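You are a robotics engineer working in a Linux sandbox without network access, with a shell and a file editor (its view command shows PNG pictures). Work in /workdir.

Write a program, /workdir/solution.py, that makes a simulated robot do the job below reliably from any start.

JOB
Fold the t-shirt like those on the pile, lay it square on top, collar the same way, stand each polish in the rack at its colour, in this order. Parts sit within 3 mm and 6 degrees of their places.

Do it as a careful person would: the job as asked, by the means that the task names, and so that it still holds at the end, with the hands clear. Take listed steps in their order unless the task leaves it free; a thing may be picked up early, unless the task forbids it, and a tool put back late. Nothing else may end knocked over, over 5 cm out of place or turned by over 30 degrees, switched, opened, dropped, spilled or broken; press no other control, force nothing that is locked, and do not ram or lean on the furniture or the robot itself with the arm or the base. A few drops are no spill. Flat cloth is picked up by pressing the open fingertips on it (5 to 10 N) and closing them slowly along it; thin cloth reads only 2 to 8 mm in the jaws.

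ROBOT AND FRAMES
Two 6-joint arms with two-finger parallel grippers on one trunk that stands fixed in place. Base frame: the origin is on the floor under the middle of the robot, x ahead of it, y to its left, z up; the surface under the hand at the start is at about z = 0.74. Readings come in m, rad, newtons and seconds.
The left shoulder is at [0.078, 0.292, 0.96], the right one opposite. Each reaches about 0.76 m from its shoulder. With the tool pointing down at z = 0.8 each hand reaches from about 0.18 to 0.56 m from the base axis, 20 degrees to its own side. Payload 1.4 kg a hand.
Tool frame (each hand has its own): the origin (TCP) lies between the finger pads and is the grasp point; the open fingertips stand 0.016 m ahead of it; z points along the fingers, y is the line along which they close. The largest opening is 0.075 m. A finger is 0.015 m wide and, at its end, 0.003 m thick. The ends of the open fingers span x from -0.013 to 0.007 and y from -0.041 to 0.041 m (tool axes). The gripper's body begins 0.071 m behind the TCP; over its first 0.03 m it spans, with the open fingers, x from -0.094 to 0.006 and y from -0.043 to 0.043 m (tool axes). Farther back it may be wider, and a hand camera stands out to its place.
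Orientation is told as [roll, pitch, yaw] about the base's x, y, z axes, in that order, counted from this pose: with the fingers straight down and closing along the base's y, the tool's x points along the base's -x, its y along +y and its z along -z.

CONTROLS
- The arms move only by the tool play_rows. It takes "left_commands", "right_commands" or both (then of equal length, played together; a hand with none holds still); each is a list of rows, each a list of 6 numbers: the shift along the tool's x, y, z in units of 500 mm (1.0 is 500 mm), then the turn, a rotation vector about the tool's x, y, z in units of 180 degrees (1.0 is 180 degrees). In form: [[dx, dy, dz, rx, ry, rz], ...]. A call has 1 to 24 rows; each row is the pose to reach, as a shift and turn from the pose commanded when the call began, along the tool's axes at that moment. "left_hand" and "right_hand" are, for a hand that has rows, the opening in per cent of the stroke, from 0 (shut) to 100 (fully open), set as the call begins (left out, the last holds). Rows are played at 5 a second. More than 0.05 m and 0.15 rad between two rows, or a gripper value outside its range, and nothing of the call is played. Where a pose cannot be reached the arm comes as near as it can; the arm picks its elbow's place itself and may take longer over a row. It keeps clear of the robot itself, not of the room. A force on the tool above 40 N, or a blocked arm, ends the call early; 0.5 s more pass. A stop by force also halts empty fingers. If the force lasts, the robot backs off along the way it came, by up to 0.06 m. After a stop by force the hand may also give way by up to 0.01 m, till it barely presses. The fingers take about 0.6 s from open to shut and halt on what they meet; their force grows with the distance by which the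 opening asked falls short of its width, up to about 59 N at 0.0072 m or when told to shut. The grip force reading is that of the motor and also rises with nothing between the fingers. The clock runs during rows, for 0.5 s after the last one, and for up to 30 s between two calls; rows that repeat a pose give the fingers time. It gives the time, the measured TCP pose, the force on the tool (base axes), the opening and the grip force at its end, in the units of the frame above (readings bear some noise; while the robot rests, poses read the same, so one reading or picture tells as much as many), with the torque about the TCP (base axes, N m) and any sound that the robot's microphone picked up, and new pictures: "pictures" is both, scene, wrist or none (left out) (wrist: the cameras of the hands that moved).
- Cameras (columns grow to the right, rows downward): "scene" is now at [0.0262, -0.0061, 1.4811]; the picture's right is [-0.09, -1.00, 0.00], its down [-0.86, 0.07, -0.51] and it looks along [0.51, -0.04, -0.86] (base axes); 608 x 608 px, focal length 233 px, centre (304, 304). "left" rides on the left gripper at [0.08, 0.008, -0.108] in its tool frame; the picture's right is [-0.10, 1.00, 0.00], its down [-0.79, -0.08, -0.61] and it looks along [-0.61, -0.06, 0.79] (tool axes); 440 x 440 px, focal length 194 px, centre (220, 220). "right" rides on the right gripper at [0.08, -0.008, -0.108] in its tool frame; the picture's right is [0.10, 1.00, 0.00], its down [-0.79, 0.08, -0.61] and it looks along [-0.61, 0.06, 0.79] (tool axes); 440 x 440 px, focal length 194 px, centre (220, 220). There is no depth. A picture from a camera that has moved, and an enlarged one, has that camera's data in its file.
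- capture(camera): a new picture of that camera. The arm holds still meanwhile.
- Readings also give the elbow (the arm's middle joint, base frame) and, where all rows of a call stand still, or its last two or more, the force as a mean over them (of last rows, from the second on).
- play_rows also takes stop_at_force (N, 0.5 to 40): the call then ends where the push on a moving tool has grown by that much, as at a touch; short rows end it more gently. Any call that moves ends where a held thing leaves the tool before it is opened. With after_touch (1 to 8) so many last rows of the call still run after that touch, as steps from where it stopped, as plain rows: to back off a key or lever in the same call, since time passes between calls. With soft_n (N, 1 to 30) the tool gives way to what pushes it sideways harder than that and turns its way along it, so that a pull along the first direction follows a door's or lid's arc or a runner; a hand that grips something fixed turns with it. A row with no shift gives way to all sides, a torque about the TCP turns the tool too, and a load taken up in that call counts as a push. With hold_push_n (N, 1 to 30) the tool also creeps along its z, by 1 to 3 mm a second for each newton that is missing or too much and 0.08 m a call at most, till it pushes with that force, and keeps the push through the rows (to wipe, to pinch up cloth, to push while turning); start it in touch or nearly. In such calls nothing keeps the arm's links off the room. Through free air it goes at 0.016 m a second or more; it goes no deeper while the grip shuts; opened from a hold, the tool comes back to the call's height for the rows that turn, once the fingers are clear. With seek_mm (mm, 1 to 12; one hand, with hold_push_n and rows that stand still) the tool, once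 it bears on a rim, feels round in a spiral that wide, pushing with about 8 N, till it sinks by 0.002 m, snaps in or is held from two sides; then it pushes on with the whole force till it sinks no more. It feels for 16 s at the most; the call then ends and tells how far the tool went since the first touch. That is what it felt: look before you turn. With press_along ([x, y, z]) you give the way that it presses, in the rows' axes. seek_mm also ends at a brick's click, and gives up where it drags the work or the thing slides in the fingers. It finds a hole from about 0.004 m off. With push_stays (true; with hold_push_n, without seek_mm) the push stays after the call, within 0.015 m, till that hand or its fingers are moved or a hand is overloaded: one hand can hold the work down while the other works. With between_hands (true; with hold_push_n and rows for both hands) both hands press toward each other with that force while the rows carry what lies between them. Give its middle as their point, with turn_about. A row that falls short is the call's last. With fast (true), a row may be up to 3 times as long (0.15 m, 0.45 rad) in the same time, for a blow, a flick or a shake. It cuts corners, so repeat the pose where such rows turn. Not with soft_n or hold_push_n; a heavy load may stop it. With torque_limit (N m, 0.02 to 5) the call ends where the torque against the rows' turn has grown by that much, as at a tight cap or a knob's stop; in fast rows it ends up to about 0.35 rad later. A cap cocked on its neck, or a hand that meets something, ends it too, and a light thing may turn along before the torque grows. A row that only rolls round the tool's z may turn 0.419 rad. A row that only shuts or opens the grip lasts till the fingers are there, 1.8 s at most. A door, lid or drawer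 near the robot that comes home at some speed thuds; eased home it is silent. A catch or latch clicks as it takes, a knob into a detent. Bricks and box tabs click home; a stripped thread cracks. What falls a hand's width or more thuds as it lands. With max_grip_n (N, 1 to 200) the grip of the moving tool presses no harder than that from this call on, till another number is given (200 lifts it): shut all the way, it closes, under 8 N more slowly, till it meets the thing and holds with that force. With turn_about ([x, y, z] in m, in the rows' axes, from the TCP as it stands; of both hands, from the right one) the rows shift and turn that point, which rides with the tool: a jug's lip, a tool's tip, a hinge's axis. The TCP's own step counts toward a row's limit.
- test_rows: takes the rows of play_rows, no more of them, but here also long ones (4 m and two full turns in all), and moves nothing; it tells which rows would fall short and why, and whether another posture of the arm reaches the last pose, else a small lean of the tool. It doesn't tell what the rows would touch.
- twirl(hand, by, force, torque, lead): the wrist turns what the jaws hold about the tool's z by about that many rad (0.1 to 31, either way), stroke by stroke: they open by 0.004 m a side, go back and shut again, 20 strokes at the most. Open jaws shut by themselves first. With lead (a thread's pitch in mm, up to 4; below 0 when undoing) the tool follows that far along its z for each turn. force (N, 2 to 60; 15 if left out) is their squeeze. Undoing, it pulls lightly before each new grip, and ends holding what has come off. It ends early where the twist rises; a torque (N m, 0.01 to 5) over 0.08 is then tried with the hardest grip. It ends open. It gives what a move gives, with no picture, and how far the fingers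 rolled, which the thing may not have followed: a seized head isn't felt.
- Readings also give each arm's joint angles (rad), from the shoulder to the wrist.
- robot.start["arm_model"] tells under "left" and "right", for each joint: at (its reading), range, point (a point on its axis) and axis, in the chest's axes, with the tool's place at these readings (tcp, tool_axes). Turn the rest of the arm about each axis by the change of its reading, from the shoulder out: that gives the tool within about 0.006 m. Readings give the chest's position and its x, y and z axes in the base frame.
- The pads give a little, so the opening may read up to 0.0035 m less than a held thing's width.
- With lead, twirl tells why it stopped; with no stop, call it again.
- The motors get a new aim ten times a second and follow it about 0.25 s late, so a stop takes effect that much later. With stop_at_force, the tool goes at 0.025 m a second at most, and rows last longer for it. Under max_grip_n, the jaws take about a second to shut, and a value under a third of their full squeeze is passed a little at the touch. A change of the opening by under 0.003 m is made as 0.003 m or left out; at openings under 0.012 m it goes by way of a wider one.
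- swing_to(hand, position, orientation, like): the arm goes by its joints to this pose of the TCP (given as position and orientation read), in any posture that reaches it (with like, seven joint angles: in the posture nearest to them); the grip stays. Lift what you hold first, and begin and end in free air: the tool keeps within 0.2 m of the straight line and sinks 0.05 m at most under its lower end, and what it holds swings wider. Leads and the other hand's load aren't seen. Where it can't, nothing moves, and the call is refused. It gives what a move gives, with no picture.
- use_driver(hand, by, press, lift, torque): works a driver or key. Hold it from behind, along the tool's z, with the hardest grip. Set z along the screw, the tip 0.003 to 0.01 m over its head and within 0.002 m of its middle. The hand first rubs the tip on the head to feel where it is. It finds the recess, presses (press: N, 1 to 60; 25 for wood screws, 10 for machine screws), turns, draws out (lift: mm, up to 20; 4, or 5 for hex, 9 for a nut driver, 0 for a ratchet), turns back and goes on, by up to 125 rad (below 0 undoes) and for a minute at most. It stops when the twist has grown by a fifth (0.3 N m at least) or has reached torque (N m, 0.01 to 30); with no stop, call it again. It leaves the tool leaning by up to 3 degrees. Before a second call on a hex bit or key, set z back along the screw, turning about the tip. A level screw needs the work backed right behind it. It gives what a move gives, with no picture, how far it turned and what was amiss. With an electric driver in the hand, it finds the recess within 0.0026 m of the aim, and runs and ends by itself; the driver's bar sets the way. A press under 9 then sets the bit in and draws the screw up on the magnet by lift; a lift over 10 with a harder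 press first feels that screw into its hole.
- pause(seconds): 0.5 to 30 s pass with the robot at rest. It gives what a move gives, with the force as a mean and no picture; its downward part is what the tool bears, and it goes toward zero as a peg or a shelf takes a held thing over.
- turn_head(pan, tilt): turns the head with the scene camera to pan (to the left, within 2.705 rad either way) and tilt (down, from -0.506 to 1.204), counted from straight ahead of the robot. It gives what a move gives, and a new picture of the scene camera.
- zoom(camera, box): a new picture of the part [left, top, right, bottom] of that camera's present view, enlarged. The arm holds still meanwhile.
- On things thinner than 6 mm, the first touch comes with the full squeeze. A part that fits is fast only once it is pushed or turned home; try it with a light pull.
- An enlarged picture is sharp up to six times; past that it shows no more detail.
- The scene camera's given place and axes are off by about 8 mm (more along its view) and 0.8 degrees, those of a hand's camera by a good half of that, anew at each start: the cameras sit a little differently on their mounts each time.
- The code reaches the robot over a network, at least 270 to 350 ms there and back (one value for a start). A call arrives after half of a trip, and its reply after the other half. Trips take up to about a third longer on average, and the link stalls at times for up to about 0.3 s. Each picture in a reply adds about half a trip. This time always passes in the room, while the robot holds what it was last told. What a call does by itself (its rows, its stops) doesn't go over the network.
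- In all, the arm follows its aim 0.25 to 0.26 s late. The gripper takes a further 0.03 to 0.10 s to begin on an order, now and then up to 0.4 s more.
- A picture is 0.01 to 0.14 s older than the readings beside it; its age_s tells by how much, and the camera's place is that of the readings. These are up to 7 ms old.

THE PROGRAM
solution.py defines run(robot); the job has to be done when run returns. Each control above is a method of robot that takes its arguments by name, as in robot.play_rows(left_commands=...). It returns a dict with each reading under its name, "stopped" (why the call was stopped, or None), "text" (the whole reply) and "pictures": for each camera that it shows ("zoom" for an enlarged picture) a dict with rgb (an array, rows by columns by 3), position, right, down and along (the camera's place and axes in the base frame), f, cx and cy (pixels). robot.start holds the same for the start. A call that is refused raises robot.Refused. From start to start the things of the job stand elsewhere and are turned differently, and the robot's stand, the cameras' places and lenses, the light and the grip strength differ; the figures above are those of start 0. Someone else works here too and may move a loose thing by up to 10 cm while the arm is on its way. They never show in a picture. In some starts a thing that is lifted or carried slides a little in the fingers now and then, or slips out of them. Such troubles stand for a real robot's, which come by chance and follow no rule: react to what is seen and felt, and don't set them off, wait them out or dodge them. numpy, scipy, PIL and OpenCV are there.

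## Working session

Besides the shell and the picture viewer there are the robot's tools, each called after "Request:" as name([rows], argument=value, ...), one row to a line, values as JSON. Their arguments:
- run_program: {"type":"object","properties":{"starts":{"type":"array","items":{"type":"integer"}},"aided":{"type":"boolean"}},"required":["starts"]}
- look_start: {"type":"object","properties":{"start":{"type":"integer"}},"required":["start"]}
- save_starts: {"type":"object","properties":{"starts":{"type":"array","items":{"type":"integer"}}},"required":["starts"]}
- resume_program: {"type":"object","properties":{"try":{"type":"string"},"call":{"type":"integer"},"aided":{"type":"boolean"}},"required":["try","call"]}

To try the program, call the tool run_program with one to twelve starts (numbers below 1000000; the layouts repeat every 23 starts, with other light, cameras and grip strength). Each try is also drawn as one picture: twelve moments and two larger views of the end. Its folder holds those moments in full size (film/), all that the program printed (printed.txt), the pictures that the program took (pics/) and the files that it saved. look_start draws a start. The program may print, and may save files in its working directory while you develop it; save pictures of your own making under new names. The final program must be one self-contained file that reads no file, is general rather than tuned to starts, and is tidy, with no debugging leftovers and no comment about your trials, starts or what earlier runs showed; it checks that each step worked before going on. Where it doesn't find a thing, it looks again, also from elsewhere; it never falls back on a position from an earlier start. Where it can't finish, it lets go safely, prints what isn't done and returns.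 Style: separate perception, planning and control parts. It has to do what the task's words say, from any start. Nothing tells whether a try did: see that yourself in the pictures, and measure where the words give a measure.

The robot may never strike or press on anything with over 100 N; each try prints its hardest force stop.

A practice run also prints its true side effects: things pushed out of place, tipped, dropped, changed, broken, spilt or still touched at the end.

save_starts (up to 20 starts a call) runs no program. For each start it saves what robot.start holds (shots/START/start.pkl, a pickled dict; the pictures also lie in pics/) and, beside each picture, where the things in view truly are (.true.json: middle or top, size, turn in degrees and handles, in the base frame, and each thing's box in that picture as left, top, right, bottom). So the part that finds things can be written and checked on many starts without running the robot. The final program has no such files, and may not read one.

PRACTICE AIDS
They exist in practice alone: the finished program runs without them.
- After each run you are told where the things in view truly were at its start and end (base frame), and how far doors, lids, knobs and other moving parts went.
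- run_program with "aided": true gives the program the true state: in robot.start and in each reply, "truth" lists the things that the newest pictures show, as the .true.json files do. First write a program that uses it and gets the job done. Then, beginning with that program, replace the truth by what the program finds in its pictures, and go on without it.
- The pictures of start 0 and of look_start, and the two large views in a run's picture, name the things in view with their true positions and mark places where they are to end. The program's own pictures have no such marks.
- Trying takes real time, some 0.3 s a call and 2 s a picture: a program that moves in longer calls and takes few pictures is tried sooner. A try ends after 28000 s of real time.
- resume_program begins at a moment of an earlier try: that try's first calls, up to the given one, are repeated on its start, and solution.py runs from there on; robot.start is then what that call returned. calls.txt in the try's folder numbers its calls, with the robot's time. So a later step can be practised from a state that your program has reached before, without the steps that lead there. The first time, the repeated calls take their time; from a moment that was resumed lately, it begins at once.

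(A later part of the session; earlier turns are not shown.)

```bash
cd /workdir && cat src/c_planning.py
```

```text
# ======================================================================================
# Planning
# ======================================================================================
PARKED = {"left": ((0.25, 0.58, 0.93), attitude(56, 5 * unit(56))),
          "right": ((0.16, -0.64, 0.93), attitude(-74, 5 * unit(-74)))}
CALIBRATION_VIEWS = {  # place, heading, tilt and its direction: the shirt is seen from all of them
    "left": [((0.36, 0.05, 0.90), -45, 0, 0), ((0.30, 0.12, 1.05), -40, 12, -40), ((0.33, -0.1, 0.84), 0, 15, -55),
             ((0.5, -0.12, 0.84), -45, 42, -45), ((0.58, 0.05, 0.86), -100, 22, -30)],
    "right": [((0.36, -0.2, 0.90), 20, 0, 0), ((0.45, 0.0, 0.86), -50, 5, 35), ((0.55, -0.1, 0.84), 22, 30, 22),
              ((0.6, -0.28, 0.86), 90, 15, 0), ((0.30, -0.25, 1.05), 20, 12, 20)]}
POLISH_VIEWS = ((0.26, 0.2, 1.0), 5), ((0.3, 0.45, 1.0), -35)
HALF_FOLD_PLACE = Frame((0.50, -0.065), 72)   # within both hands' reach, as is the pile's place beside it
PILE_STAGE, STAGE_LEEWAY, HOME_LEEWAY = Frame((0.405, -0.348), 82), (0.027, 0.018, 11), (0.018, 0.018, 8)


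def by_hand(steps):
    return {hand: [step[hand] for step in steps] for hand in steps[0]}


class HalfFold:
    """Both hands pinch the shirt's waist, lift it so that its halves hang back to back, and lay it down."""
    OPENING, INSET, WAIST_LINE, HANG, TAUT = 0.05, 0.035, 0.245, 0.265, 0.002

    def __init__(self, models, shirt, goal):
        self.models, self.goal = models, goal
        self.line, self.spread = shirt.frame.moved(self.WAIST_LINE), shirt.width / 2 - self.INSET

    def hands(self, line, height, taut=TAUT, lean=0.0, level=False):
        poses = {}
        for hand, side in zip(HANDS, (1, -1)):
            place = at_height(line.point(0, side * (self.spread + taut)), TABLE + height)
            axes = attitude(line.angle - 90, lean * line.ahead * (hand == "right"))
            poses[hand] = self.models[hand].nearest(place, axes, 0.495, level)
        return poses

    def pinch(self):
        return self.hands(self.line, 0.002, taut=0.0, level=True)

    def vary(self, hands):
        """The grips stay where they are, as the fold depends on them."""

    def lift(self):
        top, start = self.line.moved(0.06), self.goal.moved(PILE_LENGTH / 2 + self.OPENING / 2)
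        return by_hand([self.hands(self.line.towards(top, t), 0.03 + 0.27 * t) for t in (0.1, 0.4, 0.7, 1)]
                       + [self.hands(Frame(top.towards(start, t * t).origin, top.towards(start, t).angle), 0.3)
                          for t in np.linspace(0.125, 1, 8)])

    def lay(self):
        return by_hand([self.hands(self.goal.moved(PILE_LENGTH * (0.5 - t) + self.OPENING / 2),
                                   self.HANG + (0.012 - self.HANG) * t, lean=28 * t) for t in np.linspace(0, 1, 9)])

    def leave(self):
        fold = self.goal.moved(self.OPENING / 2 - PILE_LENGTH / 2)
        return by_hand([self.hands(fold.moved(-back), up, lean=28) for back, up in ((0.025, 0.045), (0.04, 0.12))])


class SideFold:
    """Both hands pinch the half-folded shirt along its left fold line and lift it, so that the left
    side hangs behind the rest. Lowered onto the pile in a zigzag, the right side goes under first."""
    OPENING, LINE, TAUT, HANG, AHEAD = 0.072, 0.11, 0.007, 0.38, 0.01
    LEFT_GRIPS, RIGHT_GRIP, MARGIN = (0.067, 0.08), -0.1, 0.014  # the left hand keeps this far inside the cloth's end
    LEAN, TOE_IN, CANT, SKEW, TAPER = 20, 20, 3, 3, -2
    GRIP_TO_MIDDLE, YIELD = 0.08, 0.6  # the cloth planned between them, and the share of any more that is let out
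    BEND, END = np.array([-0.1055, 0.193]), np.array([0.085, 0.015])  # of the zigzag: left of and over the pile's top

    def __init__(self, models, half, pile):
        self.models, self.pile = models, pile.moved(self.AHEAD)
        self.line = half.frame.moved(self.RIGHT_GRIP, self.LINE, self.TAPER).moved(-self.RIGHT_GRIP)
        end = half.end_at(self.LINE + FULL_OPENING / 2)
        self.grips = {"left": np.clip(end - self.MARGIN, *self.LEFT_GRIPS), "right": self.RIGHT_GRIP}
        self.slack = dict.fromkeys(HANDS, 0.0)
        log('GRIP', round(end, 3), self.grips)  #DBG

    def allow_for(self, middle, tips):
        """Allows for more or less cloth than planned between each hand's tips and the shirt's middle line."""
        for hand in HANDS:
            more = middle.to_local(tips[hand])[1] - self.GRIP_TO_MIDDLE
            self.slack[hand] = np.clip(self.YIELD * more, -0.008, 0.014)

    def hands(self, line, z, carried=1.0, done=0.0):
        poses = {}
        for hand, side in zip(HANDS, (1, -1)):
            ahead, slack = self.grips[hand] + side * self.TAUT * (carried > 0), self.slack[hand]
            place = at_height(line.point(ahead, slack * done), z + slack * (1 - done))
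            heading = line.angle + (180 if hand == "left" else -10 * carried)
            cant = self.CANT if hand == "left" and not carried else 0
            axes = attitude(heading, -side * self.TOE_IN * line.ahead - (self.LEAN * done + cant) * line.left)
            poses[hand] = self.models[hand].nearest(place, axes, 0.503 if hand == "left" else 0.495, not carried)
        return poses

    def line_at(self, left, done=0.0):
        """The hands' line over the pile. Its stiff, folded end is kept farther out till the last stroke is done."""
        return self.pile.moved(self.grips["left"], left, self.SKEW * (1 - done)).moved(-self.grips["left"])

    def over_pile(self, left, height, done=0.0):
        return self.hands(self.line_at(left, done), PILE_TOP + height, done=done)

    def pinch(self):
        """The left hand is canted, so that its outer finger bears hard enough to hold the lower layer too."""
        return self.hands(self.line, TABLE + 0.004, carried=0.0)

    def vary(self, hands):
        """Moves these hands' grips a little farther from the cloth's ends."""
        for hand in hands:
            self.grips[hand] *= 0.88

    def lift(self):
        top, start = self.line.moved(0, -0.08), self.line_at(self.BEND[0] + self.HANG - self.BEND[1])
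        rise = PILE_TOP + self.HANG - TABLE
        up = [self.hands(self.line.towards(top, t), TABLE + rise * t, 0.01) for t in (0.1, 0.3, 0.5, 0.7, 0.9)]
        return by_hand(up + [self.hands(top.towards(start, t), TABLE + rise, t) for t in (0.25, 0.5, 0.75, 1)])

    def lay(self):
        there = [self.BEND + t * (self.HANG - self.BEND[1]) for t in (0.75, 0.5, 0.25, 0)]
        back = [(*(self.BEND + t * (self.END - self.BEND)), t) for t in np.linspace(0.1, 1, 10)]
        return by_hand([self.over_pile(*step) for step in there + back])

    def leave(self):
        line, z = self.pile.moved(0, self.END[0]), PILE_TOP + self.END[1]
        steps = (0, 0.012, 0.018), (0.004, 0.022, 0.036), (0.015, 0.024, 0.07), (0.03, 0.024, 0.11)
        return by_hand([self.hands(line.moved(ahead, out), z + up, done=1.0) for ahead, out, up in steps])


class Pusher:
    """Plans how the fingertips push the pile by its lower shirt.

    A steady push moves the pile along an arc, and each arc needs one line of force. Places of the
    pile are rows of x, y and angle here.
    """
    # The straight part of each side: its inward normal, its distance from the middle, and its two ends.
    SIDES = np.array([(-3, 0.121, -0.062, 0.052), (87, 0.104, -0.055, 0.07),
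                      (180, 0.114, -0.057, 0.05), (270, 0.098, -0.07, 0.06)])
    LEVER_SQUARED, SLANT, STANDOFF, CLEARANCE, LONGEST, DRAG = 0.008, 13, 0.033, 0.004, 0.15, 1.4
    GRIPPER = np.array([(x, side * (0.003 + 0.34 * back), -back) for back in np.arange(0, 0.071, 0.005)
                        for x in (0.007, -0.009 - 0.65 * back) for side in (-1, 1)]
                       + [(x, y, -0.087) for x in (0.006, -0.094) for y in (-0.043, 0.043)]
                       + [(x, y, -0.115) for x in (0.06, 0.1) for y in (-0.025, 0.025)])
    BULGES = [LENS] + [(x, y, -0.1) for x in (-0.086, -0.002) for y in (-0.042, 0.042)]  # kept from the robot's plate

    def __init__(self, arm, loaded, table_edge, keep_out=None):
        self.arm, self.table_edge, self.keep_out = arm, table_edge, keep_out
        self.random = np.random.default_rng(0)
        stances = [self.stance(turn, upright + tilt, side_tilt, loaded)
                   for turn, upright in ((180, 0), (90, 19), (-90, 19), (0, 33)) for tilt in (11, 4, 0, -6, -13, -20)
                   for side_tilt in (0, -10, 10, -20, 20, -28, 28, -36, 36, -44, 44)]
        self.stances = sorted((stance for stance in stances if stance.cost < 0.3), key=lambda stance: stance.cost)
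        self.costs = np.array([stance.cost for stance in self.stances] + [np.inf])
        self.bulges = np.array([[(stance.offset + stance.axes @ point)[:2] for stance in self.stances]
                                for point in self.BULGES]).transpose(0, 2, 1)
        self.opened = np.array([stance.opening > 0 for stance in self.stances])
        self.sides = np.c_[self.SIDES, np.zeros(4)]  # with what each has come to cost
        contacts = arm.waist[:2] + np.arange(0.15, 0.75, 0.01)[:, None, None] * unit(0)
        self.reachable = np.stack([arm.reaches(*self.pose(contacts, np.arange(0, 360, 5), stance), 0.492)
                                   for stance in self.stances], -1)

    def stance(self, turn, tilt, side_tilt, loaded):
        """How the hand stands for a push along x: turned, tilted away from the pile and tilted along its side."""
        slope = np.tan(np.radians([tilt, side_tilt]))
        axes = attitude(turn, np.degrees(np.arctan(length(slope))) * slope / (length(slope) + 1e-9))
        points = self.GRIPPER @ axes.T
        height = points[:, 2] - points[:, 2].min() + self.CLEARANCE
        touching = np.where(height < self.CLEARANCE + 0.004, points[:, 0], -1).argmax()
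        overhang = points[(height > 0.028) & (height < (0.09 if loaded else 0.045)), 0].max() - points[touching, 0]
        jaws_level = turn % 180 == 0 and side_tilt == 0
        cost = ((30 * max(0, overhang + 0.004) if loaded else 12 * max(0, overhang + 0.001)) + 0.001 * abs(side_tilt)
                + 0.0003 * abs(tilt) + 0.06 * (not jaws_level) + (height[-8:].min() < 0.02))
        offset = -np.r_[points[touching, :2] * (1, not jaws_level), points[:, 2].min() - self.CLEARANCE]
        return Stance(cost, axes, offset, FULL_OPENING * jaws_level)

    @staticmethod
    def pose(contact, normal, stance):
        turn = turned(np.eye(3), np.multiply.outer(np.radians(normal), UP))
        return at_height(contact, TABLE) + turn @ stance.offset, turn @ stance.axes

    @staticmethod
    def along(starts, ends, share):
        """Where the pile is after a share of the arcs from starts to ends."""
        shift, turn = ends[..., :2] - starts[..., :2], wrap(ends[..., 2] - starts[..., 2])
        chord = length(shift) * share * np.sinc(turn * share / 360) / np.sinc(turn / 360)
        return at_height(starts[..., :2] + chord[..., None] * unit(bearing(shift) + turn * (share - 1) / 2),
                         starts[..., 2] + turn * share)

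    def lines(self, starts, ends):
        """For each arc: the side that is pushed, the slant of the force, and where along the side it bears."""
        shift, turn = ends[..., :2] - starts[..., :2], wrap(ends[..., 2] - starts[..., 2])
        direction = bearing(shift) - turn / 2 - starts[..., 2]
        side = self.sides[np.rint(direction / 90).astype(int) % 4]
        slant = wrap(direction - side[..., 0])
        lever = self.LEVER_SQUARED * 2 * np.sin(np.radians(turn / 2)) / (length(shift) + 1e-6)
        return side, slant, -(lever + side[..., 1] * np.sin(np.radians(slant))) / np.cos(np.radians(slant))

    @staticmethod
    def contact(places, side, offset, standoff=0.0):
        normal = places[..., 2] + side[..., 0]
        back = (side[..., 1] + standoff)[..., None] * unit(normal)
        return places[..., :2] - back + offset[..., None] * unit(normal + 90), normal

    @staticmethod
    def straddled(side, offset):
        """Where along a side open jaws stand to bear at an offset."""
        return np.clip(offset, side[..., 2] + 0.03, side[..., 3] - 0.03)

    def usable(self, contact, normal):
        """For each contact, which stances the arm can take there without meeting the robot's plate."""
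        out = contact - self.arm.waist[:2]
        usable = self.reachable[np.clip(np.rint(100 * length(out) - 15), 0, 59).astype(int),
                                np.rint((normal - bearing(out)) / 5).astype(int) % 72]
        near = np.nonzero((contact[:, 0] < 0.36) & usable.any(1))[0]
        usable[near] &= ~at_plate(contact[near, :1] + unit(-normal[near]) @ self.bulges,
                                  contact[near, 1:] + unit(90 - normal[near]) @ self.bulges, TABLE).any(0)
        return usable

    def trespass(self, places, contact):
        """How far the pile comes too near the table's edges, or it or the fingers the shirt."""
        worst = np.maximum(0, np.maximum(self.table_edge + 0.13 - places[:, 0], -0.625 - places[:, 1]))
        if self.keep_out:
            extent = abs(unit(places[:, 2] - self.keep_out.angle)) @ [PILE_LENGTH / 2, PILE_WIDTH / 2]
            worst = np.maximum(worst, self.keep_out.to_local(places)[:, 0] + extent)
            worst = np.maximum(worst, self.keep_out.to_local(contact)[:, 0] + 0.04)
        return worst

    def rated(self, starts, ends):
        """The cost of each arc, and the best stance for it."""
        starts, ends = np.broadcast_arrays(starts, ends)
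        costs, choices = np.full(starts.shape[:-1], np.inf), np.zeros(starts.shape[:-1], int)
        side, slant, offset = self.lines(starts, ends)
        room = np.minimum(offset - side[..., 2], side[..., 3] - offset)
        possible = (abs(slant) < self.SLANT) & (room > 0)
        starts, ends, side, slant, offset, room = (part[possible] for part in (starts, ends, side, slant, offset, room))
        usable, off_limits = True, 0.0
        for share, standoff in ((0, self.STANDOFF), (0, 0), (0.33, 0), (0.67, 0), (1, 0), (1, self.STANDOFF / 2)):
            places = self.along(starts, ends, share)
            contact, normal = self.contact(places, side, offset, standoff)
            middle, _ = self.contact(places, side, self.straddled(side, offset), standoff)
            usable = usable & np.where(self.opened, self.usable(middle, normal), self.usable(contact, normal))
            past_edge = self.table_edge + 0.005 + FULL_OPENING / 2 * abs(unit(normal)[:, 1]) - middle[:, 0]
            off_limits = np.maximum(off_limits, np.maximum(past_edge, self.trespass(places, contact) if share else 0))
        choices[possible] = np.where(usable.any(1), usable.argmax(1), -1)
        costs[possible] = (0.1 + length(ends[:, :2] - starts[:, :2]) + self.costs[choices[possible]] + 10 * off_limits
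                           + 0.08 * (slant / self.SLANT) ** 2 + 3 * np.maximum(0, 0.015 - room) + side[:, 4])
        return costs, choices

    def neighbours(self, place, backwards):
        """Places that one push leads to from a place, or from which one leads there."""
        chord = 0.012 * 25 ** self.random.random(24000)
        others = place + np.c_[chord[:, None] * unit(360 * self.random.random(24000)),
                               600 * chord * self.random.uniform(-1, 1, 24000)]
        return others[(self.rated(others, place) if backwards else self.rated(place, others))[0] < 1]

    def improved(self, here, plans, berth):
        """The cost and the first place of the best plan that is found round some with equally many pushes."""
        for spread in (0.02, 0.012, 0.007, 0.004, 0.002, 0.0):
            miss = berth.miss(plans[:, -1])
            costs = self.rated(np.insert(plans[:, :-1], 0, here, 1), plans)[0].sum(1)
            costs += np.where(miss < 0.6, 0.1 * miss, np.inf)
            best = plans[costs.argsort()[:30]]
            steps = self.random.normal(size=(60,) + best.shape) * (spread, spread, 400 * spread)
            plans = np.concatenate([best, *(best + steps * (self.random.random(steps.shape[:-1] + (1,)) < 0.7))])
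        return costs.min(), best[0, 0]

    def next_place(self, here, berth):
        """Where the first push of the cheapest plan of up to three leads, or None."""
        firsts, lasts = self.neighbours(here, False), self.neighbours(berth.middle, True)
        ends = berth.middle + self.random.uniform(-0.6, 0.6, (1000, 1, 3)) * berth.leeway
        halfway = np.concatenate([firsts, lasts, [here]])[:, None]
        detours = np.stack(np.broadcast_arrays(np.r_[firsts[:200], [here]][:, None], np.r_[lasts[:150], [here]]), 2)
        options = [self.improved(here, plans, berth) for plans in (
            ends, np.insert(halfway, 1, berth.middle, 1), np.insert(detours.reshape(-1, 2, 3), 2, berth.middle, 1))]
        cost, place = min(options, key=lambda option: option[0])
        self.last_plan = [round(o[0], 3) for o in options] + [9]  #DBG
        return place if cost < np.inf else None

    def next_push(self, pile, berth):
        """The next push, cut short if it is too long to be foreseen well, or None."""
        there = self.next_place(pile.row, berth)
        if there is None:
            return None
        side, slant, offset = self.lines(pile.row, there)
        stance = self.stances[self.rated(pile.row[None], there)[1][0]]
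        turn = np.radians(wrap(there[2] - pile.angle))
        sweep = np.sqrt(length(there[:2] - pile.origin) ** 2 + self.LEVER_SQUARED * turn ** 2)
        share = 1 / np.ceil(sweep / (self.LONGEST + stance.opening * 2))
        places = self.along(pile.row, there, np.linspace(0, share, 2 + int(share * sweep / 0.015)))
        if stance.opening:
            offset = self.straddled(side, offset)
        self.last_plan += [side[0], round(float(slant)), round(float(offset), 3), places[-1]]  #DBG
        poses, clear = (list(zip(*self.pose(*self.contact(places, side, offset, standoff), stance)))
                        for standoff in (0.0, self.STANDOFF))
        braced = self.arm.pressing(poses[0], at_height(self.DRAG * unit(pile.angle + side[0]), 0.0))
        outcomes = [Frame(place, place[2]) for place in places]
        return Push(poses, clear, stance.opening, (braced[0] - poses[0][0])[2], outcomes)

    def learn(self, push, pile):
        """If a push has hardly moved the pile, other sides of it are preferred from now on."""
        start, end = push.outcomes[0], push.outcomes[-1]
        if length(pile.origin - start.origin) < 0.3 * length(end.origin - start.origin):
            self.sides[self.sides[:, 0] == self.lines(start.row, end.row)[0][0], 4] += 0.15


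Stance = collections.namedtuple("Stance", "cost axes offset opening")
Push = collections.namedtuple("Push", "poses clear opening lift outcomes")


class Berth:
    """Where the pile is wanted, with the leeway in x, y and angle."""

    def __init__(self, frame, leeway):
        self.middle, self.leeway = frame.row, np.array(leeway)

    def miss(self, places):
        """How far off places are, as a share of the leeway."""
        return length(wrap(places - self.middle) / self.leeway)


def view_of(arm, place, height, turn):
    """A pose in which the hand's camera looks down on a place from a height above the table, past the fingers."""
    heading = arm.bearing(place) + turn
    for inward in np.arange(0.0, 0.4, 0.02):
        lens = at_height(place - inward * unit(arm.bearing(place)), TABLE + height)
        lean = np.degrees(np.arctan2(inward, height))
        axes = tilted(attitude(heading, -10 * unit(heading)), lean * unit(arm.bearing(place)))
        if arm.reaches(lens - axes @ LENS, axes, 0.49):
            return lens - axes @ LENS, axes
    raise Trouble(f"the {arm.hand} hand cannot get a view of {np.round(place, 2)}")
```

```bash
cd /workdir && cat src/b_perception.py
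```

```text
# ======================================================================================
# Perception
# ======================================================================================
PLATE = np.array([[-0.0823, -0.431], [0.159, -0.431], [0.159, 0.4332], [-0.0823, 0.4332]])  # the robot's own
PLATE_TOP = 0.8647
SHIRT_LENGTH, SHIRT_WIDTH, CLOTH_TOP = 0.5, 0.363, TABLE + 0.003
PILE_LENGTH, PILE_WIDTH, PILE_TOP = 0.244, 0.215, TABLE + 0.042
PILE_PRINT = (-0.046, 0.004)      # where the print lies on a folded shirt
LAID_TOP, LAID_PRINT = PILE_TOP + 0.022, (-0.03, 0.0)  # the same for the new shirt on the pile
FINGER_ENDS = np.array([(0.003, -0.0398, -0.003), (0.003, 0.0398, -0.003)])  # when open, from the fingertips' place
CELL = 0.0015
PRINT_GRID = 0.002 * np.stack(np.mgrid[-28:29, -28:29], -1)


class Picture:
    """A picture with its camera. Colours are given relative to that of the table top."""

    def __init__(self, data, table_colour=1.0):
        self.rgb = data["rgb"].astype(np.float32) / np.float32(table_colour)
        self.position = np.array(data["position"], float)
        self.axes = np.array([data["right"], data["down"], data["along"]], float)
        self.focal, self.centre = data["f"], np.array([data["cx"], data["cy"]]) - 0.5

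    def corrected(self, error):
        """The same picture with its camera shifted by error[:3] and turned by error[3:]."""
        other = copy.copy(self)
        other.position, other.axes = self.position + error[:3], turned(self.axes.T, error[3:]).T
        return other

    def pixels(self, points):
        seen = (np.asarray(points) - self.position) @ self.axes.T
        return self.centre + self.focal * seen[..., :2] / np.maximum(seen[..., 2:], 1e-4)

    def rays(self, pixels):
        return at_height((pixels - self.centre) / self.focal, 1.0) @ self.axes

    def on_level(self, pixels, z):
        rays = self.rays(pixels)
        return (self.position + rays * (z - self.position[2]) / rays[..., 2:])[..., :2]

    def colours(self, points):
        """The colours seen at points in space; not a number outside the picture."""
        pixels = self.pixels(points).astype(np.float32)
        flat = pixels.reshape(-1, pixels.shape[-2], 2)
        colours = cv2.remap(self.rgb, flat, None, cv2.INTER_LINEAR, borderValue=(np.nan,) * 3)
        return colours.reshape(*pixels.shape[:-1], 3)


def table_colour(data):
    """The colour that the table top has in a camera's picture."""
    colours = Picture(data).colours(at_height(grid(Frame((0.53, -0.1), 0), 0.28, 0.55, 0.01), TABLE)).reshape(-1, 3)
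    return np.median(colours[(colours[:, 0] > 0.95 * colours[:, 1]) & (colours[:, 0] > 90)], 0)


def greenness(colours):
    return np.nan_to_num((colours[..., 1] - colours[..., 0]) / (colours[..., 1] + colours[..., 0] + 0.1))


def grid(frame, ahead, left, step):
    return frame.to_base(np.stack(np.mgrid[-ahead:ahead:step, -left:left:step], -1))


def robust_fit(residuals, start, scales=(10, 3, 1)):
    for scale in scales:
        start = optimize.least_squares(residuals, start, loss="cauchy", f_scale=scale, x_scale=0.01, max_nfev=25).x
    return start


def outline_points(corners, spacing, margin):
    """Points along an anticlockwise polygon, with the outward normal at each."""
    points, normals = [], []
    for first, second in zip(corners, np.roll(corners, -1, 0)):
        side = Frame(first, bearing(second - first))
        places = side.point(np.arange(margin, length(second - first) - margin, spacing))
        points.append(places)
        normals.append(np.tile(-side.left, (len(places), 1)))
    return np.concatenate(points), np.concatenate(normals)


def find_edges(picture, points, normals, z, measure, reach, least):
    """Searches along each normal for the steepest rise of measure; gives pixels and which were found."""
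    offsets = np.arange(-reach, reach, 0.0005)
    lines = at_height(points[:, None] + offsets[:, None] * normals[:, None], z)
    slopes = np.nan_to_num(ndimage.gaussian_filter1d(measure(picture.colours(lines)), 3, axis=1, order=1))
    best, rows = slopes.argmax(1), np.arange(len(points))
    found = (best > 6) & (best < len(offsets) - 7) & (slopes[rows, best] > least)
    return picture.pixels(lines[rows, best])[found], found


def head_camera_error(picture):
    """How far the head camera is from where it is said to be, judged by the robot's own plate."""
    points, normals = outline_points(PLATE, 0.006, 0.012)
    pixels, found = find_edges(picture, points, normals, PLATE_TOP, lambda c: c.mean(-1), 0.04, 0.007)
    if found.sum() < 60:
        return np.zeros(6)

    def residuals(error):
        off = picture.corrected(error).on_level(pixels, PLATE_TOP) - points[found]
        return np.r_[(off * normals[found]).sum(1) / 0.001, error[:3] / 0.008, error[3:] / 0.012]

    return robust_fit(residuals, np.zeros(6))


class Garment:
    """A patch of green cloth seen from above: its points and the middle of its print."""

    def __init__(self, points, emblem):
        self.points, self.emblem = points, emblem

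    def ends(self, frame, offsets):
        """How far ahead the cloth ends, on lines that run at these offsets to the left."""
        local = frame.to_local(self.points)
        strips = [local[abs(local[:, 1] - offset) < 0.003, 0] for offset in offsets]
        return np.array([strip.max() if len(strip) else np.nan for strip in strips])

    def edge(self, frame, offsets):
        """The straight edge ahead of a frame: how far off it is, and by how much it is turned."""
        ends = self.ends(frame, offsets)
        offsets, ends = offsets[np.isfinite(ends)], ends[np.isfinite(ends)]
        if len(ends) < 4:
            raise Trouble("an edge of the shirt is hidden")
        slope, distance = stats.siegelslopes(ends, offsets)
        return distance, -np.degrees(np.arctan(slope))


def patches(mask, least):
    """The connected parts of a mask that have at least so many cells, the largest first."""
    labels, _ = ndimage.label(mask)
    sizes = np.bincount(labels.ravel())
    return [labels == index for index in sizes.argsort()[::-1] if index and sizes[index] >= least]


def cloth_map(picture, middle, reach, z):
    """Places on a level, and which of them show cloth and which its white print."""
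    places = grid(Frame(middle, 0), *reach, CELL)
    colours = picture.colours(at_height(places, z))
    cloth = ndimage.binary_fill_holes(ndimage.binary_opening(greenness(colours) > 0.22, iterations=2))
    return places, cloth, ndimage.binary_opening(cloth & (colours[..., 0] > 0.6), iterations=2)


def find_garment(picture, middle, reach, z):
    """The largest garment within reach of a place."""
    places, cloth, white = cloth_map(picture, middle, reach, z)
    for patch in patches(cloth, 0.015 / CELL ** 2):
        return Garment(places[patch], places[(patches(patch & white, 1) + [patch])[0]].mean(0))
    raise Trouble("no garment is in sight")


def find_emblems(picture, middle, reach, z):
    """The middles of the prints within reach of a place, the nearest first."""
    places, _, white = cloth_map(picture, middle, (reach, reach), z)
    return sorted((places[patch].mean(0) for patch in patches(white, 0.0015 / CELL ** 2)),
                  key=lambda place: length(place - middle))


class Shirt:
    """The measures of the shirt as it lies flat. Its frame is at the middle of the hem."""

    def __init__(self, picture, garment):
        frame = Frame(garment.emblem, bearing(garment.emblem - garment.points.mean(0)))
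        for _ in range(2):
            hem, hem_turn = garment.edge(frame.moved(turn=180), np.arange(-0.12, 0.121, 0.01))
            body = np.arange(0.03, 0.22, 0.01) - hem
            left, left_turn = garment.edge(frame.moved(body.mean(), turn=90), body.mean() - body)
            right, right_turn = garment.edge(frame.moved(body.mean(), turn=-90), body - body.mean())
            frame = frame.moved(body.mean(), (left - right) / 2, (hem_turn + left_turn + right_turn) / 3)
        self.frame = frame.moved(-garment.edge(frame.moved(turn=180), np.arange(-0.12, 0.121, 0.01))[0])
        self.points = at_height(garment.points[::11], CLOTH_TOP)
        local = self.frame.to_local(garment.points)
        self.width, self.length = left + right, local[:, 0].max()
        self.emblem = self.frame.to_local(garment.emblem)
        self.pattern = print_pattern(picture, Frame(garment.emblem, self.frame.angle), CLOTH_TOP)


def print_pattern(picture, frame, z):
    """The red channel round a print, smoothed and scaled so that a product of two is their likeness."""
    red = np.nan_to_num(picture.colours(at_height(frame.to_base(PRINT_GRID), z))[..., 0])
    red = cv2.GaussianBlur(red, (0, 0), 1.2)[length(PRINT_GRID) < 0.052]
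    red = red - red.mean()
    return red / (length(red) + 1e-9)


def find_print(picture, pattern, place, z, angles):
    """The frame of the print that lies near a place, and how like the pattern it is (up to 1)."""
    def unlikeness(x):
        return -print_pattern(picture, Frame(place + x[:2] / 1000, x[2]), z) @ pattern

    start = min((np.array([0, 0, angle]) for angle in angles), key=unlikeness)
    fit = optimize.minimize(unlikeness, start, method="Nelder-Mead",
                            options=dict(initial_simplex=start + 4 * np.eye(4, 3), xatol=0.1, fatol=1e-4))
    return Frame(place + fit.x[:2] / 1000, fit.x[2]), -fit.fun


class PileMark:
    """The print on top of the pile, by which the pile is found again."""

    def __init__(self, pattern, z, offset):
        self.pattern, self.z, self.offset = pattern, z, np.asarray(offset)

    def find(self, picture, expected, reach, turn):
        """The pile's frame, if it is within reach and turn of the one expected."""
        angles = expected.angle + np.arange(-turn, turn + 1, 6)
        found = [find_print(picture, self.pattern, place, self.z, angles)
                 for place in find_emblems(picture, expected.to_base(self.offset), reach + 0.07, self.z)]
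        mark, likeness = max(found, key=lambda pair: pair[1], default=(None, 0.0))
        self.likeness = likeness  #DBG
        return mark.moved(*-self.offset) if likeness > 0.7 else None


class HalfFolded:
    """The shirt after its first fold. Its frame is at what will be the middle of the folded shirt."""
    TOP = TABLE + 0.008

    def __init__(self, picture, garment, shirt):
        emblem, self.likeness = find_print(picture, shirt.pattern, garment.emblem, self.TOP, np.arange(0, 360, 6))
        distance, turn = garment.edge(emblem.moved(turn=180), np.arange(-0.13, 0.131, 0.01))
        fold = emblem.moved(-distance, 0, turn)
        fold = fold.moved(0, fold.to_local(emblem.origin)[1] - shirt.emblem[1])
        self.frame, self.points = fold.moved(PILE_LENGTH / 2), at_height(garment.points[::11], CLOTH_TOP)
        self.length = np.nanmax(garment.ends(fold, np.arange(-0.1, 0.101, 0.01)))
        self.garment, self.emblem = garment, emblem

    def end_at(self, left):
        """How far ahead of the middle the cloth ends, so far to the left of it."""
        return np.nan_to_num(self.garment.ends(self.frame, [left])[0])


def lies_neatly(picture, pile, shirt):
    """Whether the shirt's print shows on the pile, smooth, square and in its place, and no cloth hangs far over."""
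    laid = PileMark(shirt.pattern, LAID_TOP, LAID_PRINT).find(picture, pile, 0.05, 30)
    if not laid:
        return False
    cloth = find_garment(picture, pile.origin, (0.25, 0.25), LAID_TOP - 0.008)
    overhang = abs(pile.to_local(cloth.points)).max(0) - (PILE_LENGTH / 2, PILE_WIDTH / 2)
    log('NEAT', (1000 * pile.to_local(laid.origin)).round(), round(laid.angle - pile.angle, 1), (1000 * overhang).round())  #DBG
    return laid.near(pile, 0.025, 8) and overhang.max() < 0.025


def pile_points(pile):
    return at_height(grid(pile, PILE_LENGTH / 2 - 0.02, PILE_WIDTH / 2 - 0.02, 0.005).reshape(-1, 2), PILE_TOP)


def has_moved(picture, points):
    """Whether the bare table shows at many of the points at which there was cloth."""
    red, green, blue = np.nan_to_num(picture.colours(points)).T
    log('BARE', np.mean((red > 0.5) & (abs(red - green) < 0.1 * red) & (abs(red - blue) < 0.15 * red)))  #DBG
    return np.mean((red > 0.5) & (abs(red - green) < 0.1 * red) & (abs(red - blue) < 0.15 * red)) > 0.025


class Target:
    """The flat shirt as a calibration target: the distance from each place to an edge of its green."""
    STEP = 0.001

    def __init__(self, picture, shirt):
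        places = grid(Frame(shirt.frame.point(shirt.length / 2), 0), 0.36, 0.36, self.STEP)
        green = greenness(picture.colours(at_height(places, CLOTH_TOP))) > 0.22
        green = patches(green, 1)[0]
        inside, outside = ndimage.distance_transform_edt(green), ndimage.distance_transform_edt(~green)
        self.corner = places[0, 0]
        self.distances = ndimage.gaussian_filter(np.where(green, 0.5 - inside, outside - 0.5), 1) * self.STEP

    def distance(self, xy):
        return ndimage.map_coordinates(self.distances, ((xy - self.corner) / self.STEP).T, order=1, mode="nearest")


def green_edge(picture):
    """Pixels where green cloth borders on something light, to a fraction of a pixel."""
    green = cv2.GaussianBlur(greenness(picture.rgb), (0, 0), 0.8) - 0.22
    dark = cv2.dilate((picture.rgb[..., 1] < 0.33).astype(np.uint8), np.ones((7, 7), np.uint8))
    light = cv2.dilate((picture.rgb[..., 0] > 0.6).astype(np.uint8), np.ones((7, 7), np.uint8))
    pixels = []
    for down, right in ((1, 0), (0, 1)):
        here, there = green[:-1, :-1], green[down:green.shape[0] - 1 + down, right:green.shape[1] - 1 + right]
        rows, columns = np.nonzero((here * there < 0) & (light > dark)[:-1, :-1])
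        share = here[rows, columns] / (here[rows, columns] - there[rows, columns])
        pixels.append(np.c_[columns + right * share, rows + down * share])
    return np.concatenate(pixels)


def finger_ends(views):
    """The pixels at which the open fingers end. They are dark in every view, unlike what lies behind them."""
    (place, axes), picture = views[0]
    shade, ends = np.median([picture.rgb[..., 1] for _, picture in views], 0), []
    for guess in picture.pixels(place + FINGER_ENDS @ axes.T):
        pixels = np.float32(guess + np.stack(np.mgrid[-24:24:0.25, -28:28:0.25], -1))
        window = cv2.remap(shade, pixels, None, cv2.INTER_LINEAR)
        dark = pixels[patches(window < 1.55 * np.percentile(window, 4), 1)[0]]
        ends.append(dark[dark[:, 1] < dark[:, 1].min() + 6].mean(0))
    return np.array(ends)


def calibrated(hand, views, target):
    """The arm's errors, from pairs of its reading and its camera's picture of the target and the open fingers."""
    edges, ends = [], finger_ends(views)
    for _, picture in views:
        pixels = green_edge(picture)
        pixels = pixels[picture.rays(pixels)[:, 2] < -0.3]
        edges.append(pixels[::max(1, len(pixels) // 250)])
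    usual = Arm.USUAL_DROOP * np.eye(16)[9]

    def misses(error):
        arm, found = Arm(hand, error), []
        for (reading, picture), pixels in zip(views, edges):
            picture = picture.corrected(arm.camera_error(reading, picture.position))
            places = picture.on_level(pixels, CLOTH_TOP)
            found.append(target.distance(places) / (0.001 + 0.008 * length(places - picture.position[:2])))
        return np.concatenate(found)

    def finger_misses(error):
        arm, (reading, picture) = Arm(hand, error), views[0]
        place, axes = arm.true(reading)
        picture = picture.corrected(arm.camera_error(reading, picture.position))
        return (picture.pixels(place + FINGER_ENDS @ axes.T) - ends).ravel()

    def residuals(error, scale):
        off = misses(error)
        return np.r_[0.25 * off / np.sqrt(1 + (off / scale) ** 2), finger_misses(error) / 0.4,
                     (error - usual) / Arm.ERROR_SPREAD]

    error = usual
    for scale in (20, 8, 3, 1.2):
        error = optimize.least_squares(residuals, error, args=(scale,), x_scale=Arm.ERROR_SPREAD, max_nfev=8).x
    return Arm(hand, error), np.mean(abs(misses(error)) < 1.5)
```

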